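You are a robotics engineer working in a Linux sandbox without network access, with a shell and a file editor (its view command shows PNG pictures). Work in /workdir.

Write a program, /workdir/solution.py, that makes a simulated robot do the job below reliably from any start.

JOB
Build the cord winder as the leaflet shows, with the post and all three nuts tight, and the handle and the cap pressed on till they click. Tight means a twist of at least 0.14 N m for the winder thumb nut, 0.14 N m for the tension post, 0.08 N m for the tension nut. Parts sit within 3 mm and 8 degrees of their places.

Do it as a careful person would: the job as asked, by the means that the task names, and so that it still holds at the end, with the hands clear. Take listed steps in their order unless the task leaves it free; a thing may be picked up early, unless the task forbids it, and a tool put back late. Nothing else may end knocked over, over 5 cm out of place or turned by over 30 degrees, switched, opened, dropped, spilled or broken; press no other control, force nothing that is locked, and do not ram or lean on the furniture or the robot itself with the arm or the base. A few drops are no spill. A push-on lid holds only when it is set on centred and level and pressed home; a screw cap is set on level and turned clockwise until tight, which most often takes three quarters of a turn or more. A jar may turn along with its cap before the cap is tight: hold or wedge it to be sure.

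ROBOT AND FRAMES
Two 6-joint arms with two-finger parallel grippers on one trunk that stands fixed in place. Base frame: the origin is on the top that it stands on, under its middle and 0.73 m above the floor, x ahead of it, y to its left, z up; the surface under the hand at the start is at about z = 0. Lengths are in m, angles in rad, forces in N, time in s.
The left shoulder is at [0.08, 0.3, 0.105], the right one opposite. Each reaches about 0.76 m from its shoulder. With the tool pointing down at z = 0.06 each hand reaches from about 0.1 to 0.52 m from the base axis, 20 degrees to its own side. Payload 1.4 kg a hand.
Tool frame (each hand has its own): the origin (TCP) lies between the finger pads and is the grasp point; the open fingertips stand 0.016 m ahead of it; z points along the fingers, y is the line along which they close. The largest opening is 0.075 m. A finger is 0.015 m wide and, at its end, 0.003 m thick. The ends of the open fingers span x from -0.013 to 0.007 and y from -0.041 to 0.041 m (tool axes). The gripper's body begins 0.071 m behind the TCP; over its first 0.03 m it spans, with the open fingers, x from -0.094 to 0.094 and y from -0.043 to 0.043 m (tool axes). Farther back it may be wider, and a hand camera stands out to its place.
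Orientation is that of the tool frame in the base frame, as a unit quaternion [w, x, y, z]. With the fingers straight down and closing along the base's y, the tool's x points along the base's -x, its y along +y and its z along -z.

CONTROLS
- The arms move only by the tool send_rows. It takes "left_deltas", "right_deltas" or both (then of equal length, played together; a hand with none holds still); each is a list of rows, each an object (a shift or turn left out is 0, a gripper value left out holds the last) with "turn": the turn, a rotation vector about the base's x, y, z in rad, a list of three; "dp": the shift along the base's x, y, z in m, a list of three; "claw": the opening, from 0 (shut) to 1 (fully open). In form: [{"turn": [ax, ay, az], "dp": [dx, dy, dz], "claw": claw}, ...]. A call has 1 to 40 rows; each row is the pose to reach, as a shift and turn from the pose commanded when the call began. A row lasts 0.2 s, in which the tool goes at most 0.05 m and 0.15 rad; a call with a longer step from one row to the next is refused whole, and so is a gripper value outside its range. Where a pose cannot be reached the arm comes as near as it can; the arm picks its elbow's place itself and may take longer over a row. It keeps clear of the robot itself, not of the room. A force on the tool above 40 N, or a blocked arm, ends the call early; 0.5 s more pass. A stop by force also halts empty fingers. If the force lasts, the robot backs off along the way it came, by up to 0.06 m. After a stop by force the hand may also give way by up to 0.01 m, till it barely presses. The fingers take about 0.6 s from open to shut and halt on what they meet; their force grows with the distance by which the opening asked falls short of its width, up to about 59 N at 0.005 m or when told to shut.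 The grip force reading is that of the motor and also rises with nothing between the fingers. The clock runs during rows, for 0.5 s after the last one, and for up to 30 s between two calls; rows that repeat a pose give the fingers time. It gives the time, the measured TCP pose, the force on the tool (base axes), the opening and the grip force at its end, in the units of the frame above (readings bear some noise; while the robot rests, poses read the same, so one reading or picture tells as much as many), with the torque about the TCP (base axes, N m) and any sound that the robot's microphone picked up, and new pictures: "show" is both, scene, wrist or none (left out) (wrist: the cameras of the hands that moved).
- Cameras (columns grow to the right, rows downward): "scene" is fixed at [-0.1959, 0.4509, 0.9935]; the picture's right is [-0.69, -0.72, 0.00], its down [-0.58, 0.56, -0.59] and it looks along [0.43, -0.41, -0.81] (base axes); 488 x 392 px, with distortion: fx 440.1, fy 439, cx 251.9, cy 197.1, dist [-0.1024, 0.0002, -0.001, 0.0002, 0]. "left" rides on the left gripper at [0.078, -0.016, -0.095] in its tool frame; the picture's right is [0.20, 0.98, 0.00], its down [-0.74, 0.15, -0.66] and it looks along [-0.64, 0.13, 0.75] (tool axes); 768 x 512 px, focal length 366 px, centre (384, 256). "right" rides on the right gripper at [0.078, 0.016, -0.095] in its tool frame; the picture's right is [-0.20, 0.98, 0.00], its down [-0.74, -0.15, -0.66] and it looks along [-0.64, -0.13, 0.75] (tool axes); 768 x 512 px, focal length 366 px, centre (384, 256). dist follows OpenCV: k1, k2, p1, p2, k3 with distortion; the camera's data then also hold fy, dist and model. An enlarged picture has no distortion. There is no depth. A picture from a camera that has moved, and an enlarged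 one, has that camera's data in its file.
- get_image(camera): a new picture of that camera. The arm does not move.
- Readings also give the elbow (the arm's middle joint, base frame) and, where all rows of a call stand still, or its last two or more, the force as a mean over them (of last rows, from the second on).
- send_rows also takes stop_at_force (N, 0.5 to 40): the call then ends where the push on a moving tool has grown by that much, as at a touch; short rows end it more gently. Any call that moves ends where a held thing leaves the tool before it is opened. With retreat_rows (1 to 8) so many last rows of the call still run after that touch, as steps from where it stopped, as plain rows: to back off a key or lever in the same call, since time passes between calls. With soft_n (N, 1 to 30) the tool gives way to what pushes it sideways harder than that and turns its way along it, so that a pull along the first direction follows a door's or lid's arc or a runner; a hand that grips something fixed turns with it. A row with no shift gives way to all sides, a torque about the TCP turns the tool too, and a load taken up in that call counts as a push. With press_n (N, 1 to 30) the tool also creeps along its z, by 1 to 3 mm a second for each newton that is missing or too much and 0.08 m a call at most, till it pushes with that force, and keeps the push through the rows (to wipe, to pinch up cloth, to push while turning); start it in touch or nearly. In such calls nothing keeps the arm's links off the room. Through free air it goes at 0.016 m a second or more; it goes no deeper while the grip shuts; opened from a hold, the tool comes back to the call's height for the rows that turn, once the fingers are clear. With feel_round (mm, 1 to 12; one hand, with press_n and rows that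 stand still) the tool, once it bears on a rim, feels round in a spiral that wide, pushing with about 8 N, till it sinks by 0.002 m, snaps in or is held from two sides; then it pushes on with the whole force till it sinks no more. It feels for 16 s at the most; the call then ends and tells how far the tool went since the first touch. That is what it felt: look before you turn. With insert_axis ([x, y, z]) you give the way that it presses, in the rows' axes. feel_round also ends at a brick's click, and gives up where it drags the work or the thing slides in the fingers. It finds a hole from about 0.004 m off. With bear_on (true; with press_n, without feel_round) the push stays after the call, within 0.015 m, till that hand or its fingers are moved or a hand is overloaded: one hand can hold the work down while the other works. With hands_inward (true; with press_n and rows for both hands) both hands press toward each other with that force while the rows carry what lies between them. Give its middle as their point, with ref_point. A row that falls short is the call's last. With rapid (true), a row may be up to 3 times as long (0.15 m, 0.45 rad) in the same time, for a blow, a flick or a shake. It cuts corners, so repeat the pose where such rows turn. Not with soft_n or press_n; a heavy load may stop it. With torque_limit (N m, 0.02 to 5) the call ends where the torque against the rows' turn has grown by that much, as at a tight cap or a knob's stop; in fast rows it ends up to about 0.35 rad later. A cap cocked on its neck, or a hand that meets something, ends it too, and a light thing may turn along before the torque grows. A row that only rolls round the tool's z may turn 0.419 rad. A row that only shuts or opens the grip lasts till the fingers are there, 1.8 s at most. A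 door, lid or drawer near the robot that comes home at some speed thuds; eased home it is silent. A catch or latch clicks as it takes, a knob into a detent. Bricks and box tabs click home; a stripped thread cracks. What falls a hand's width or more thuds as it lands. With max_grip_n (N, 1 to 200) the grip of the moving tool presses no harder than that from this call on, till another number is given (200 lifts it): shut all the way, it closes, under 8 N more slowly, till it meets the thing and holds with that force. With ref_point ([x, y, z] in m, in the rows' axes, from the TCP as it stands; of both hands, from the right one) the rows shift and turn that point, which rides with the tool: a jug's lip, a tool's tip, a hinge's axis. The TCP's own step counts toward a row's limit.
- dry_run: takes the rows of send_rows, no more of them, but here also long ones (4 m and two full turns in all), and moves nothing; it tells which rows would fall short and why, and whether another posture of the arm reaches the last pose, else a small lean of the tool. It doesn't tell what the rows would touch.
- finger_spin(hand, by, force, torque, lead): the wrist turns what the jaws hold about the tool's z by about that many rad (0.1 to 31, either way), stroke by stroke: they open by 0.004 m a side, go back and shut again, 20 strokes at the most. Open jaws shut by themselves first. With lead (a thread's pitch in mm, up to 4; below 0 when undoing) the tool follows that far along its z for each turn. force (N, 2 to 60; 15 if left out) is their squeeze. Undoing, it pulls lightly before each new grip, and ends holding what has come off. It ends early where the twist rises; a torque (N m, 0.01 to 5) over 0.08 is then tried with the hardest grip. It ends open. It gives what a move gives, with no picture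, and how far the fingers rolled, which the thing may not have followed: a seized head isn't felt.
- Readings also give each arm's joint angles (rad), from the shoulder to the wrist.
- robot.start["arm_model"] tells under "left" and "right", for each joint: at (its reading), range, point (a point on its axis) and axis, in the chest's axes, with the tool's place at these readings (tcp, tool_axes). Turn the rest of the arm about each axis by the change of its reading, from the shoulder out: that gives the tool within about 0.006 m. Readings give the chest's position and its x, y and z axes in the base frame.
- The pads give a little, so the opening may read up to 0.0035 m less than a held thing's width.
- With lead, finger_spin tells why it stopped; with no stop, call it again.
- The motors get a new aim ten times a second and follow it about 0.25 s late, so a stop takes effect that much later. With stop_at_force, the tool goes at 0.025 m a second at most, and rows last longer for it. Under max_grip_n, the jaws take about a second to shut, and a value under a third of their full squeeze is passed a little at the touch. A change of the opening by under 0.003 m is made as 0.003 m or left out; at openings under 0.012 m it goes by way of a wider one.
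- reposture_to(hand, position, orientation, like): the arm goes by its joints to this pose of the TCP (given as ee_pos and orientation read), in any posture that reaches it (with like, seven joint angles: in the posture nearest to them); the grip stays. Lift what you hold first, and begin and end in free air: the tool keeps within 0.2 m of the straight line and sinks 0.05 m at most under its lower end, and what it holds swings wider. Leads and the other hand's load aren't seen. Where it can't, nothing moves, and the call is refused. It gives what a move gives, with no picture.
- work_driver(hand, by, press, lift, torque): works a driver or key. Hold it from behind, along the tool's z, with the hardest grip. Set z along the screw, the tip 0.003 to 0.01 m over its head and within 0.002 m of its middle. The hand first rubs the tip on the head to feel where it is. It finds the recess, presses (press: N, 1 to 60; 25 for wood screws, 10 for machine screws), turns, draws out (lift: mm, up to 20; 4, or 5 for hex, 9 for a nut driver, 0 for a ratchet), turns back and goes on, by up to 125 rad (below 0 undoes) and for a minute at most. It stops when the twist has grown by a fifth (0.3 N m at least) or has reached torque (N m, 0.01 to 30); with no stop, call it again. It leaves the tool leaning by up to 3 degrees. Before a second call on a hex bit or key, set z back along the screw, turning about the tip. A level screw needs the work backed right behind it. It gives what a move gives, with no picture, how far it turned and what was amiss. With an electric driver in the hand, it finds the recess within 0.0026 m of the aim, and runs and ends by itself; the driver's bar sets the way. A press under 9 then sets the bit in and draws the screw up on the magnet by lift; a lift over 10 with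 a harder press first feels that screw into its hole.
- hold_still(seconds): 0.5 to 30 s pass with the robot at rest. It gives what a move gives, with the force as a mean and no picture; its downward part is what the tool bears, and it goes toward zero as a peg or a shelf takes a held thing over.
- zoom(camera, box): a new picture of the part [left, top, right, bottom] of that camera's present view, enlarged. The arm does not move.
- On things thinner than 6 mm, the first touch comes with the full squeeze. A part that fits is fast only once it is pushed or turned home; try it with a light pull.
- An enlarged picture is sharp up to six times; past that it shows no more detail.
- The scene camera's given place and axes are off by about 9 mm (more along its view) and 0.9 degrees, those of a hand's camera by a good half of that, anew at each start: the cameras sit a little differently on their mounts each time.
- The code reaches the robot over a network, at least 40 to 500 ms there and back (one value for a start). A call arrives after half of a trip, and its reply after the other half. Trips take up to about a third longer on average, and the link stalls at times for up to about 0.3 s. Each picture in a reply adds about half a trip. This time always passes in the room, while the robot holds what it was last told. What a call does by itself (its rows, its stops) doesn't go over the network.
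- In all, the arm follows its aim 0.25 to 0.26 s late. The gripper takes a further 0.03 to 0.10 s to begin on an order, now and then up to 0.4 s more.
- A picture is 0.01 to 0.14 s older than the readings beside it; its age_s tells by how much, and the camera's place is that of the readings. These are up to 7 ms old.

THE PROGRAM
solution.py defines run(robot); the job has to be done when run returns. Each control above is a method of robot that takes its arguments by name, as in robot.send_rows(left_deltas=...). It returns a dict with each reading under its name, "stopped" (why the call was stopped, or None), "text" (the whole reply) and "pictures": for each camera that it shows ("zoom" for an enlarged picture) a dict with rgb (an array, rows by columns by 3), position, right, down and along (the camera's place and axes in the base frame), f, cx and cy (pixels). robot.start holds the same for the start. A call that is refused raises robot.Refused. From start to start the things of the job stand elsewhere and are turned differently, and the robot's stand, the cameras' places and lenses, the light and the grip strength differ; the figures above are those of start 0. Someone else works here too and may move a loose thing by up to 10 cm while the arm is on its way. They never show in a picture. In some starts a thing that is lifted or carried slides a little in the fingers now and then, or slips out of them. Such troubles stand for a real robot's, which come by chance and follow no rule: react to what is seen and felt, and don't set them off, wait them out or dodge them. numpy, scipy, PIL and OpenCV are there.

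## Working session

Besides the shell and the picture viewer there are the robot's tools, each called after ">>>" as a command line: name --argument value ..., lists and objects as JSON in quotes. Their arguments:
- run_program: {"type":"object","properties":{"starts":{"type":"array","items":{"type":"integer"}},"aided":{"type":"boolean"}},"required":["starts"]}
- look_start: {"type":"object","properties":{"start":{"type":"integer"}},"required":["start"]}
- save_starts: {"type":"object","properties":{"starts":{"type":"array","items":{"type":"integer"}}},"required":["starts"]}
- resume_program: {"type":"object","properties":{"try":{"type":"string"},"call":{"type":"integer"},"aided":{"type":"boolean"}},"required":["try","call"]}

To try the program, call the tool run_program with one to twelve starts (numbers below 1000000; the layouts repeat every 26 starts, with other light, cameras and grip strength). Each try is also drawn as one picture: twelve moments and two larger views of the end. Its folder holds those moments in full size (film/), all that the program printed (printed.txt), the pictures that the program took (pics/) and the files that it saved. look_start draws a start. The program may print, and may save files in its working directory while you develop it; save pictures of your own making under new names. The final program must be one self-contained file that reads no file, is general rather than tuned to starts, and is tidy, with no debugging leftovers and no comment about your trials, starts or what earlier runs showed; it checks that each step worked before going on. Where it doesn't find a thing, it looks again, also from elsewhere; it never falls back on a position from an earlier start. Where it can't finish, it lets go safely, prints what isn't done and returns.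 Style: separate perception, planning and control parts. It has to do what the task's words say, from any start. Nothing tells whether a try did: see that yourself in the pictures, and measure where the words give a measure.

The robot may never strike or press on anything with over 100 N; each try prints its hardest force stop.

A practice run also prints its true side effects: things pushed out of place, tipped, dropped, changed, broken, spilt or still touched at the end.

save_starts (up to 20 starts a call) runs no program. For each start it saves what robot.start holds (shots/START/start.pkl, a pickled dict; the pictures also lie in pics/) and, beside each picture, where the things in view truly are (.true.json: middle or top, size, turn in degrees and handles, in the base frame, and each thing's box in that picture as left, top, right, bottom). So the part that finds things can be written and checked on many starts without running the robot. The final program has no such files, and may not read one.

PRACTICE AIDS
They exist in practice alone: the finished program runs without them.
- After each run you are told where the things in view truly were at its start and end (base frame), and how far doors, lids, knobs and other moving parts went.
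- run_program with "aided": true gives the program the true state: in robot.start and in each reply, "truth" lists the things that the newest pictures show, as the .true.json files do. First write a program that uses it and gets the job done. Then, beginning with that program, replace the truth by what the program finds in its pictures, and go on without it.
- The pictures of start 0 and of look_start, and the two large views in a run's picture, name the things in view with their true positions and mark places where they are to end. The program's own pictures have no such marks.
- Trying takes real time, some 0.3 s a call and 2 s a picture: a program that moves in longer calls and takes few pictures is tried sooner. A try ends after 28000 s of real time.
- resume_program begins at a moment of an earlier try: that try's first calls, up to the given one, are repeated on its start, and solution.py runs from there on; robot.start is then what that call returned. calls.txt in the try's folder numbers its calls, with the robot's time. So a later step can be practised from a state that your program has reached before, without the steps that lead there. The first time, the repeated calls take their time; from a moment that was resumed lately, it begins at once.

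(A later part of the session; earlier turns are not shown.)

>>> run_program --starts '[0]' --aided true

```text
start 0: the program ran to its end; ended at 2368 s after 1275 calls; force stops 0; side effects: none; picture: runs/012_start0/film.png
truly, at the start (base frame, m): crank wheel middle [0.36, 0.375, 0.031], turned 93.0 degrees; idler gear middle [0.113, 0.041, 0.01], turned -129.0 degrees; reel pinion middle [0.378, -0.035, 0.035], turned 163.0 degrees; drive flange middle [0.37, -0.268, 0.006], turned -70.0 degrees; tension disc middle [0.254, -0.345, 0.02], turned -90.0 degrees; tension disc middle [0.254, -0.41, 0.023], turned -90.0 degrees; cord guide middle [0.37, -0.472, 0.041], turned -90.0 degrees; idler cap middle [0.297, 0.078, 0.006], turned -105.0 degrees; crank handle middle [0.137, 0.191, 0.009], turned -176.0 degrees; winder thumb nut middle [0.432, -0.392, 0.007], turned 179.0 degrees; tension post middle [0.192, -0.563, 0.009], turned -130.0 degrees; tension nut middle [0.19, -0.183, 0.007], turned 134.0 degrees; winder parts board middle [0.295, -0.398, 0.013], turned -90.0 degrees; cord winder leaflet middle [0.541, -0.149, 0.133], turned -86.0 degrees; cord cone middle [0.6, -0.43, 0.083], turned -90.0 degrees; cord cone middle [0.59, -0.545, 0.083], turned -90.0 degrees
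truly, at the end (base frame, m): crank wheel middle [0.28, -0.015, 0.047], turned -92.0 degrees; idler gear middle [0.28, -0.085, 0.026], turned -131.0 degrees; reel pinion middle [0.28, -0.126, 0.051], turned 170.0 degrees; drive flange middle [0.28, -0.126, 0.036], turned -73.0 degrees; reel core middle [0.28, -0.127, 0.058], turned 167.0 degrees; top flange middle [0.28, -0.126, 0.08], turned -139.0 degrees; tension disc middle [0.26, -0.221, 0.016], turned 45.0 degrees; tension disc middle [0.254, -0.41, 0.023], turned -90.0 degrees; tension spring middle [0.181, -0.513, 0.007], turned 142.0 degrees; cord guide middle [0.37, -0.472, 0.041], turned -90.0 degrees; winder thumb nut middle [0.28, -0.025, 0.062], turned 27.0 degrees; idler cap middle [0.28, -0.085, 0.042], turned -113.0 degrees; crank handle middle [0.282, 0.025, 0.072], turned 98.0 degrees; winder thumb nut middle [0.28, -0.126, 0.094], turned -105.0 degrees; tension post middle [0.28, -0.188, 0.041], turned 171.0 degrees; tension nut middle [0.19, -0.183, 0.007], turned 134.0 degrees
Not done: lower tension disc, upper tension disc, tension spring, cord guide, tension nut
cpu 214 mem 277
```

```bash
cd /workdir; wc runs/012_start0/log.txt; ls runs/012_start0; grep -v "stroke\|twist " runs/012_start0/log.txt | cut -c1-190 | head -230
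```

```text
  589  7957 45219 runs/012_start0/log.txt
calls.txt
film
film.png
log.pkl
log.txt
pics
printed.txt
solution.py
  49  search 0 ['spring', 'cap', 'post', 'flange', 'nut', 'gear', 'flange', 'handle', 'pinion', 'nut', 'core', 'disc', 'guide', 'wheel'] interest 292.8
  52   riddle [114.3  41.6  10.5] ['gear', 'nut', 'flange', 'post', 'disc', 'spring'] 3166
  53   riddle [ 362.5 -267.1    8.2] ['nut', 'flange'] 3149
  54   riddle [145.2 187.9  14.9] ['handle', 'core'] 1403
  54   riddle [ 142.9 -469.9   12.8] ['handle', 'nut', 'core'] 2691
  55   riddle [369.9 -41.5  15.1] ['pinion', 'handle', 'core', 'nut'] 1127
  55   riddle [ 244.7 -433.9   14.5] ['wheel', 'handle', 'core', 'post', 'disc', 'spring'] 1294
  56   riddle [298.8  72.4  12.5] ['handle', 'cap', 'core'] 611
  57   riddle [ 255.2 -346.7   14.5] ['wheel', 'handle', 'core', 'post', 'disc', 'spring'] 1005
  58   riddle [ 191.8 -183.5   13.6] ['pinion', 'handle', 'cap', 'core', 'nut'] 673
  58  search 1 ['spring', 'cap', 'post', 'flange', 'nut', 'gear', 'flange', 'handle', 'pinion', 'nut', 'core', 'disc', 'guide', 'wheel'] interest 235.9
  63   riddle [ 146.5 -441.7   14.9] ['handle', 'core'] 2672
  64   riddle [ 366.5 -257.3    8.2] ['nut', 'flange', 'spring'] 3158
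  65   riddle [ 255.1 -344.3   11.9] ['handle', 'nut', 'flange', 'core', 'post', 'disc', 'spring'] 1143
  66   riddle [ 250.3 -412.8   14.5] ['wheel', 'handle', 'core', 'post', 'disc', 'spring'] 1029
  67   riddle [ 231.7 -457.8   11.5] ['handle', 'nut', 'flange', 'core'] 886
  68   riddle [ 178.8 -511.7   12.3] ['post', 'disc', 'spring'] 254
  68  search 2 ['spring', 'cap', 'post', 'flange', 'nut', 'gear', 'flange', 'handle', 'pinion', 'nut', 'core', 'disc', 'guide', 'wheel'] interest 193.2
  71   riddle [142.  325.7   7.7] ['nut', 'flange', 'disc', 'spring'] 663
  72   riddle [133.6 198.4  14.9] ['handle', 'core'] 275
  73   riddle [-12.4 418.3   7.3] ['disc', 'spring'] 113
  74   riddle [141.4 447.3   8.4] ['spring'] 26
  74  search 3 ['spring', 'cap', 'post', 'flange', 'nut', 'gear', 'flange', 'handle', 'pinion', 'nut', 'core', 'disc', 'guide', 'wheel'] interest 173.1
  76  search 4 ['spring', 'cap', 'post', 'flange', 'nut', 'gear', 'flange', 'handle', 'pinion', 'nut', 'core', 'disc', 'guide', 'wheel'] interest 150.5
  80   riddle [371.  392.1  13.2] ['wheel', 'nut', 'post', 'disc', 'spring'] 3692
  80  search 5 ['spring', 'cap', 'post', 'flange', 'nut', 'gear', 'flange', 'handle', 'pinion', 'nut', 'core', 'disc', 'guide', 'wheel'] interest 119.9
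  84   riddle [354.5 381.6  13.2] ['wheel', 'nut', 'post', 'disc', 'spring'] 3740
  84  search 6 ['spring', 'cap', 'post', 'flange', 'nut', 'gear', 'flange', 'handle', 'pinion', 'nut', 'core', 'disc', 'guide', 'wheel'] interest 102.1
  88   riddle [ 371.1 -259.6    8.2] ['nut', 'flange'] 2737
  89   riddle [ 140.9 -450.    14.9] ['handle', 'core'] 2750
  90   riddle [ 242.9 -435.7   12.9] ['wheel', 'handle', 'nut', 'flange', 'core', 'post', 'disc', 'spring'] 1534
  91   riddle [ 254.3 -343.5   13.4] ['handle', 'core', 'post', 'disc', 'spring'] 877
  92   riddle [ 232.5 -214.1    7.3] ['disc', 'spring'] 66
  93   riddle [ 181.5 -506.6   12.3] ['post', 'disc', 'spring'] 216
  93  search 7 ['spring', 'cap', 'post', 'flange', 'nut', 'gear', 'flange', 'handle', 'pinion', 'nut', 'core', 'disc', 'guide', 'wheel'] interest 102.1
  96   riddle [ 371.3 -249.9    8.2] ['nut', 'flange', 'spring'] 2834
  97   riddle [ 253.5 -345.1   12.6] ['handle', 'nut', 'core', 'post', 'disc', 'spring'] 1110
  98   riddle [ 271.9 -588.3   12.6] ['handle', 'core', 'flange'] 2575
  99   riddle [ 193.9 -555.7   13.2] ['wheel', 'nut', 'post', 'disc', 'spring'] 1338
 100   riddle [ 250.1 -415.2   13.4] ['handle', 'core', 'post', 'disc', 'spring'] 896
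 101   riddle [ 232.3 -456.9   11.5] ['handle', 'nut', 'flange', 'core'] 834
 102   riddle [ 177.5 -511.3   12.3] ['post', 'disc', 'spring'] 238
 103   riddle [ 428.7 -387.     8.5] ['nut'] 193
 104   riddle [ 252.2 -471.7    8.3] ['spring'] 19
 104  search 8 ['spring', 'cap', 'post', 'flange', 'nut', 'gear', 'flange', 'handle', 'pinion', 'nut', 'core', 'disc', 'guide', 'wheel'] interest 102.1
 107   riddle [ 496.  -348.3   12.3] ['wheel', 'nut', 'flange', 'post', 'disc', 'spring'] 1752
 108   riddle [ 360.1 -276.4    8.2] ['nut', 'flange'] 1847
 109   riddle [ 142.  -435.    14.9] ['handle', 'core'] 1081
 110   riddle [ 253.8 -349.7   13.4] ['handle', 'core', 'post', 'disc', 'spring'] 1025
 111   riddle [ 432.1 -396.1    8.2] ['nut', 'flange'] 940
 112   riddle [ 395.8 -486.1   11.3] ['disc', 'spring', 'guide'] 834
 113   riddle [ 189.7 -190.3   13.1] ['pinion', 'handle', 'cap', 'nut'] 712
 114   riddle [ 260.1 -415.6   11.9] ['handle', 'nut', 'post', 'disc', 'spring'] 398
 115   riddle [ 241.2 -458.6   11.5] ['handle', 'nut', 'flange', 'core'] 380
 115  search 9 ['spring', 'cap', 'post', 'flange', 'nut', 'gear', 'flange', 'handle', 'pinion', 'nut', 'core', 'disc', 'guide', 'wheel'] interest 87.3
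 118   riddle [ 148.5 -438.6   14.9] ['handle', 'core'] 1871
 119   riddle [ 250.7 -347.    13.4] ['handle', 'core', 'post', 'disc', 'spring'] 1065
 120   riddle [ 414.4 -494.6   11.3] ['disc', 'spring', 'guide'] 1090
 121   riddle [ 434.1 -395.3    8.2] ['nut', 'flange'] 853
 122   riddle [ 237.4 -454.9   11.5] ['handle', 'nut', 'flange', 'core'] 544
 123   riddle [ 244.9 -412.7    9.5] ['handle', 'disc', 'spring'] 294
 124   riddle [ 361.4 -294.5    8.2] ['nut', 'flange'] 271
 125   riddle [ 271.3 -413.7    8.3] ['spring'] 88
 125  search 10 ['spring', 'cap', 'post', 'flange', 'nut', 'gear', 'flange', 'handle', 'pinion', 'nut', 'core', 'disc', 'guide', 'wheel'] interest 87.3
 128   riddle [ 145.  -439.    14.9] ['handle', 'core'] 1738
 129   riddle [ 288.7 -618.6   12.6] ['handle', 'core', 'flange'] 3050
 130   riddle [ 256.3 -410.6   13.4] ['handle', 'core', 'post', 'disc', 'spring'] 1011
 131   riddle [ 237.6 -462.2   10.9] ['handle', 'nut', 'flange', 'core', 'spring'] 926
 132   riddle [ 200.  -551.    13.2] ['wheel', 'nut', 'post', 'disc', 'spring'] 862
 133   riddle [ 178.8 -514.9    7.3] ['disc', 'spring'] 268
 133  search 11 ['spring', 'cap', 'post', 'flange', 'nut', 'gear', 'flange', 'handle', 'pinion', 'nut', 'core', 'disc', 'guide', 'wheel'] interest 87.3
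 136   riddle [ 361.9 -265.2    8.2] ['nut', 'flange'] 3383
 137   riddle [369.6 -41.2  15.1] ['pinion', 'handle', 'core', 'nut'] 2193
 138   riddle [113.6  41.2  10.5] ['gear', 'nut', 'flange', 'post', 'disc', 'spring'] 3136
 139   riddle [-73.5  21.   10.7] ['nut', 'flange', 'post', 'disc', 'spring'] 2373
 139  search 12 ['spring', 'cap', 'post', 'flange', 'nut', 'gear', 'flange', 'handle', 'pinion', 'nut', 'core', 'disc', 'guide', 'wheel'] interest 75.4
 142   riddle [ 157.  -444.3   14.9] ['handle', 'core'] 1659
 143   riddle [ 270.  -590.6   12.6] ['handle', 'core', 'flange'] 2595
 144   riddle [ 195.  -555.7   14.4] ['wheel', 'post', 'disc', 'spring'] 1407
 145   riddle [ 362.6 -257.6    8.2] ['nut', 'flange', 'spring'] 1768
 146   riddle [ 252.4 -348.2   13.4] ['handle', 'core', 'post', 'disc', 'spring'] 989
 147   riddle [ 255.9 -410.7   13.4] ['handle', 'core', 'post', 'disc', 'spring'] 855
 148   riddle [ 233.  -453.3   11.5] ['handle', 'nut', 'flange', 'core'] 703
 149   riddle [ 179.3 -515.1    7.3] ['disc', 'spring'] 188
 149  search 13 ['spring', 'cap', 'post', 'flange', 'nut', 'gear', 'flange', 'handle', 'pinion', 'nut', 'core', 'disc', 'guide', 'wheel'] interest 75.4
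 152   riddle [ 271.8 -587.4   12.6] ['handle', 'core', 'flange'] 2903
 153   riddle [ 237.5 -459.2   10.9] ['handle', 'nut', 'flange', 'core', 'spring'] 943
 154   riddle [ 251.6 -349.3   13.4] ['handle', 'core', 'post', 'disc', 'spring'] 952
 155   riddle [ 257.7 -412.7   11.9] ['handle', 'nut', 'flange', 'core', 'post', 'disc', 'spring'] 909
 156   riddle [ 423.1 -487.7   11.3] ['disc', 'spring', 'guide'] 909
 157   riddle [ 349.2 -262.     8.2] ['nut', 'flange'] 540
 158   riddle [ 576.6 -465.4    8.3] ['spring'] 193
 158  search 14 ['spring', 'cap', 'post', 'flange', 'nut', 'gear', 'flange', 'handle', 'pinion', 'nut', 'core', 'disc', 'guide', 'wheel'] interest 75.4
 161   riddle [ 142.  -441.9   14.9] ['handle', 'core'] 1932
 162   riddle [ 258.7 -416.9   13.4] ['handle', 'core', 'post', 'disc', 'spring'] 885
 163   riddle [ 282.3 -613.6   12.6] ['handle', 'core', 'flange'] 2609
 164   riddle [ 236.9 -460.    11.5] ['handle', 'nut', 'flange', 'core'] 853
 164   riddle [ 455.7 -517.3   11.3] ['disc', 'spring', 'guide'] 1465
 165   riddle [ 196.4 -552.2   13.2] ['wheel', 'nut', 'post', 'disc', 'spring'] 1188
 166   riddle [ 175.5 -510.7   12.3] ['post', 'disc', 'spring'] 213
 166  search 15 ['spring', 'cap', 'post', 'flange', 'nut', 'gear', 'flange', 'handle', 'pinion', 'nut', 'core', 'disc', 'guide', 'wheel'] interest 65.5
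 169   riddle [ 141.7 -452.3   14.9] ['handle', 'core'] 2208
 170   riddle [ 273.5 -613.9   12.6] ['handle', 'core', 'flange'] 2631
 171   riddle [ 189.4 -562.2   14.4] ['wheel', 'post', 'disc', 'spring'] 1373
 172   riddle [ 252.4 -347.7   13.4] ['handle', 'core', 'post', 'disc', 'spring'] 830
 173   riddle [ 229.7 -453.8   11.5] ['handle', 'nut', 'flange', 'core'] 630
 174   riddle [ 183.8 -195.1    8.3] ['spring', 'nut'] 672
 175   riddle [ 249.2 -404.5   11.1] ['handle', 'core', 'disc', 'spring'] 322
 176   riddle [ 177.9 -515.3    7.3] ['disc', 'spring'] 179
 176  search 16 ['spring', 'cap', 'post', 'flange', 'nut', 'gear', 'flange', 'handle', 'pinion', 'nut', 'core', 'disc', 'guide', 'wheel'] interest 65.5
 179   riddle [ 225.8 -462.5   11.5] ['handle', 'nut', 'flange', 'core'] 684
 180   riddle [ 253.3 -405.8   12.6] ['handle', 'nut', 'core', 'post', 'disc', 'spring'] 886
 181   riddle [ 557.5 -358.1   13.2] ['wheel', 'nut', 'post', 'disc', 'spring'] 1727
 182   riddle [ 400.7 -471.8   19.3] ['guide'] 697
 183   riddle [ 570.6 -438.3   12.3] ['post', 'disc', 'spring'] 1189
 183   riddle [118.4  34.1  12.6] ['gear', 'wheel', 'nut', 'post', 'disc', 'spring'] 2170
 184   riddle [ 248.2 -350.4   13.4] ['handle', 'core', 'post', 'disc', 'spring'] 657
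 185   riddle [ 431.6 -395.6    8.2] ['nut', 'flange'] 752
 185   riddle [-40.3 188.3  10.7] ['nut', 'flange', 'post', 'disc', 'spring'] 1955
 186   riddle [ 148.2 -431.6   14.9] ['handle', 'core'] 189
 187   riddle [ 190.3 -193.3   14.8] ['pinion', 'handle', 'nut'] 553
 188   riddle [ 368.5 -484.9   13.9] ['handle'] 75
 189   riddle [ 381.8 -293.9    8.2] ['nut', 'flange'] 151
 190   riddle [ 252.8 -466.9    8.3] ['spring'] 43
 190  search 17 ['spring', 'cap', 'post', 'flange', 'nut', 'gear', 'flange', 'handle', 'pinion', 'nut', 'core', 'disc', 'guide', 'wheel'] interest 65.5
 193   riddle [112.6  43.7   8.1] ['gear', 'nut', 'flange', 'disc', 'spring'] 3096
 194   riddle [-86.1  10.5  10.7] ['nut', 'flange', 'post', 'disc', 'spring'] 2385
 195   riddle [345.5 367.2  12.3] ['wheel', 'nut', 'flange', 'post', 'disc', 'spring'] 1378
 196   riddle [141.2 187.7  14.9] ['handle', 'core'] 1175
 197   riddle [295.5  74.7  11.4] ['handle', 'cap', 'core', 'nut'] 569
 198   riddle [ 183.1 -189.3    8.2] ['nut'] 143
 198  search 18 ['spring', 'cap', 'post', 'flange', 'nut', 'gear', 'flange', 'handle', 'pinion', 'nut', 'core', 'disc', 'guide', 'wheel'] interest 57.9
 201   riddle [108.1  46.5   8.1] ['gear', 'nut', 'flange', 'disc', 'spring'] 2886
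 202   riddle [ 186.5 -181.4   13.1] ['pinion', 'handle', 'cap', 'nut'] 686
 203   riddle [137.5 186.9  14.9] ['handle', 'core'] 748
 204   riddle [293.5  73.6  10. ] ['handle', 'cap', 'nut'] 491
 204  search 19 ['spring', 'cap', 'post', 'flange', 'nut', 'gear', 'flange', 'handle', 'pinion', 'nut', 'core', 'disc', 'guide', 'wheel'] interest 57.9
 208   riddle [121.2  39.2   8.2] ['gear', 'nut', 'disc', 'spring'] 1332
 209   riddle [136.8 192.6  14.9] ['handle', 'core'] 970
 209   riddle [535.3  51.1  14.4] ['wheel', 'post', 'disc', 'spring'] 3344
 210   riddle [330.8 393.9  14.4] ['wheel', 'post', 'disc', 'spring'] 930
 211   riddle [364.8 -27.8  15.1] ['pinion', 'handle', 'core', 'nut'] 1439
 212   riddle [288.7  83.8  11.4] ['handle', 'cap', 'core', 'nut'] 488
 212   riddle [ 372.9 -236.5    8.5] ['nut'] 303
 212  search 20 ['spring', 'cap', 'post', 'flange', 'nut', 'gear', 'flange', 'handle', 'pinion', 'nut', 'core', 'disc', 'guide', 'wheel'] interest 57.9
 215   riddle [361.9 364.4  13.2] ['wheel', 'nut', 'post', 'disc', 'spring'] 3474
 216   riddle [ 58.  423.4  14.4] ['wheel', 'post', 'disc', 'spring'] 924
 217   riddle [302.4  81.8  10.8] ['handle', 'cap'] 368
 217  search 21 ['spring', 'cap', 'post', 'flange', 'nut', 'gear', 'flange', 'handle', 'pinion', 'nut', 'core', 'disc', 'guide', 'wheel'] interest 47.3
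 220   riddle [359.4 362.3  13.2] ['wheel', 'nut', 'post', 'disc', 'spring'] 2420
 221   riddle [378.8 -40.1  15.1] ['pinion', 'handle', 'core', 'nut'] 1985
 222   riddle [296.7  77.2  10.8] ['handle', 'cap'] 522
 223   riddle [505.2  49.8  14.4] ['wheel', 'post', 'disc', 'spring'] 984
 223  search 22 ['spring', 'cap', 'post', 'flange', 'nut', 'gear', 'flange', 'handle', 'pinion', 'nut', 'core', 'disc', 'guide', 'wheel'] interest 47.3
 227   riddle [369.7 -40.3  15.1] ['pinion', 'handle', 'core', 'nut'] 1641
 228   riddle [ 191.  -177.7   10.6] ['pinion', 'cap', 'disc', 'spring', 'nut'] 448
 228  search 23 ['spring', 'cap', 'post', 'flange', 'nut', 'gear', 'flange', 'handle', 'pinion', 'nut', 'core', 'disc', 'guide', 'wheel'] interest 47.3
 231   riddle [ 46.3 475.4  13.2] ['wheel', 'nut', 'post', 'disc', 'spring'] 5158
 232   riddle [142.7 324.6   7.7] ['nut', 'flange', 'disc', 'spring'] 675
 232  search 24 ['spring', 'cap', 'post', 'flange', 'nut', 'gear', 'flange', 'handle', 'pinion', 'nut', 'core', 'disc', 'guide', 'wheel'] interest 43.6
 235   riddle [106.7  40.    8.2] ['gear', 'nut', 'disc', 'spring'] 2654
 236   riddle [ 361.7 -279.2    8.2] ['nut', 'flange'] 2603
 237   riddle [ 185.6 -186.4   13.1] ['pinion', 'handle', 'cap', 'nut'] 556
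 238   riddle [125.  174.3  14.9] ['handle', 'core'] 326
 239   riddle [294.5  72.5   8. ] ['cap', 'nut'] 341
 240   riddle [386.4 -52.2   8.3] ['nut'] 99
 240  search 25 ['spring', 'cap', 'post', 'flange', 'nut', 'gear', 'flange', 'handle', 'pinion', 'nut', 'core', 'disc', 'guide', 'wheel'] interest 43.6
 244   riddle [357.5 391.   13.2] ['wheel', 'nut', 'post', 'disc', 'spring'] 4864
 245   riddle [297.5  87.5  12.5] ['handle', 'cap', 'core'] 582
 246   riddle [399.  325.7   7.3] ['disc', 'spring'] 57
 246  search 26 ['spring', 'cap', 'post', 'flange', 'nut', 'gear', 'flange', 'handle', 'pinion', 'nut', 'core', 'disc', 'guide', 'wheel'] interest 43.6
 249   riddle [371.2 398.6  13.2] ['wheel', 'nut', 'post', 'disc', 'spring'] 1909
 249  search 27 ['spring', 'cap', 'post', 'flange', 'nut', 'gear', 'flange', 'handle', 'pinion', 'nut', 'core', 'disc', 'guide', 'wheel'] interest 35.3
 253   riddle [ 568.5 -423.9   11.4] ['nut', 'post', 'disc', 'spring'] 1879
 254   riddle [ 551.6 -356.5   13.2] ['wheel', 'nut', 'post', 'disc', 'spring'] 2483
 255   riddle [ 251.6 -344.7   12.5] ['handle', 'nut', 'core', 'post', 'disc', 'spring'] 1047
 256   riddle [ 351.1 -280.4    7.7] ['nut', 'flange', 'disc', 'spring'] 1575
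 257   riddle [ 431.3 -396.     8.2] ['nut', 'flange'] 846
 257   riddle [136.1  38.6   8.2] ['gear', 'nut', 'disc', 'spring'] 1501
 258   riddle [ 191.6 -190.1   13.1] ['pinion', 'handle', 'cap', 'nut'] 647
 258  search 28 ['spring', 'cap', 'post', 'flange', 'nut', 'gear', 'flange', 'handle', 'pinion', 'nut', 'core', 'disc', 'guide', 'wheel'] interest 35.3
 261   riddle [ 501.2 -300.     8.1] ['nut', 'flange', 'flange'] 11555
 262   riddle [ 358.5 -281.7    8.2] ['nut', 'flange', 'spring'] 2651
 263   riddle [ 251.6 -348.5   13.4] ['handle', 'core', 'post', 'disc', 'spring'] 983
 264   riddle [ 192.3 -187.6   13.1] ['pinion', 'handle', 'cap', 'nut'] 582
 264   riddle [643.7 -18.9  12.3] ['post', 'disc', 'spring'] 207
 264   riddle [-87.5 119.7   8.2] ['nut', 'flange'] 232
 264  search 29 ['spring', 'cap', 'post', 'flange', 'nut', 'gear', 'flange', 'handle', 'pinion', 'nut', 'core', 'disc', 'guide', 'wheel'] interest 35.3
 267   riddle [ 372.1 -260.9    8.2] ['nut', 'flange'] 3083
 268   riddle [374.5 -44.5  15.1] ['pinion', 'handle', 'core', 'nut'] 1791
 269   riddle [ 253.  -343.5   14.5] ['wheel', 'handle', 'core', 'post', 'disc', 'spring'] 981
 270   riddle [ 250.7 -424.6   13.4] ['handle', 'core', 'post', 'disc', 'spring'] 612
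 271   riddle [ 428.9 -395.2    8.2] ['nut', 'flange'] 588
 272   riddle [ 183.4 -187.5    8.2] ['nut'] 216
 272 surveyed; missing ['tension spring', 'idler cap', 'top flange', 'tension post', 'tension nut', 'idler gear', 'drive flange', 'crank handle', 'reel pinion', 'thumb nut', 'reel core', 'te
 272 STEP reel pinion t 510 cpu 144
 272  search 0 ['pinion'] interest 376.5
 275   found drive flange [ 369.3 -271.6    5.9] tilt 0 sup 0.65 vis 1.00 [0.9 1.  0. ] rest
 276   found reel pinion [379.8 -37.8  34.7] tilt 0 sup 0.71 vis 0.89 [0.8 1.  0. ] rest
 277   riddle [ 143.1 -447.2   14.9] ['handle', 'core'] 1100
 278   found tension disc [ 252.  -347.9   20. ] tilt 1 sup 0.68 vis 1.00 [0.63 0.97 0.  ] rest
 279   found tension disc [ 251.3 -413.3   23.9] tilt 179 sup 0.73 vis 1.00 [0.84 1.   0.  ] rest
 280   found thumb nut [ 232.7 -459.8   19.2] tilt 0 sup 0.61 vis 1.00 [0.63 0.95 0.  ] rest
 281   found tension nut [ 189.2 -184.7    6.4] tilt 0 sup 0.56 vis 1.00 [0.8 1.  0. ] rest
 282   riddle [296.   66.2   8. ] ['cap'] 146
 285   riddle [466.9 -30.8  12.3] ['wheel', 'nut', 'post', 'spring'] 3554
 286   reject idler gear [115.2  41.1  10. ] tilt 0 sup 0.81 vis 1.00 [0.4 1.  0. ] rest
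 286   reject tension spring [88.8 41.2  4.7] tilt 90 sup 0.46 vis 1.00 [0.14 0.92 0.04] rest
 286   reject idler gear [127.9  30.8   9.6] tilt 180 sup 0.40 vis 1.00 [0.36 0.99 0.  ] lean
 286   reject tension spring [102.5  22.5   8.1] tilt 29 sup 0.40 vis 1.00 [0.05 0.98 0.05] lean
 286   riddle [110.2  35.4   8.2] ['gear', 'nut', 'spring'] 2564
 287  inspect reel pinion right [379.8 -37.8  34.7] 0/z0/0.68/1.00 99/z-0/0.27/-0.13 99/z-0/0.21/-0.27 99/z0/0.12/-0.53 180/z0/0.09/-0.63 lead 0.41
 287  plan 3.0 ('right', 16) 
 289   board sup 0.00 vis 0.00 [-0. -0. -0. -0.  0.  0.]
 290   refit sup 0.72 [-0.23  0.02 -0.33] doubt 2.1 err 2.2
 292   touch below 50.1 None [-0.4 -0.1  0.9]
 294   closed gap 14.2 of 15.1 [ 1.1  0.4 -0.2] [-0.2  1.5  1.1]
 298   load sup 0.53 [ 0.44 -0.18 -0.44  0.09  0.27  0.11]
 298   hover lean 16 gap 14.2 [-0.32  0.67 -0.12 -0.03 -0.05  0.14] true z 139 (est 138.9) tilt 1 yaw 165
 304   gate 80.4 try 0 [-0.8 -0.4 82.1] [-1.1 -0.6 72.5] [1.  2.4 1.4] true z 124 (est 123.0) tilt 1 yaw 165
 306   gate 71.5 try 0 [-0.1 -0.1 73.7] [-0.1 -0.2 64.9] [0.7 1.3 0.4] true z 116 (est 115.5) tilt 0 yaw 165
 312  check sup 0.66 vis 0.95 [-0.4 -0.2  0.2 -0.  -0.1 30. ]
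 312   colour 5212 0.74
 312 STEP idler gear t 582 cpu 158
 312  search 0 ['gear'] interest 376.5
 315   riddle [ 143.5 -447.    14.9] ['handle', 'core'] 1060
 316   riddle [293.6  65.3   8. ] ['cap'] 100
 316  search 1 ['gear'] interest 299.3
 320   found reel core [ 144.1 -446.3   21.7] tilt 0 sup 0.86 vis 0.74 [0.6 1.  0. ] rest
 321   riddle [ 299.6 -615.5    7.9] ['flange'] 1197
```

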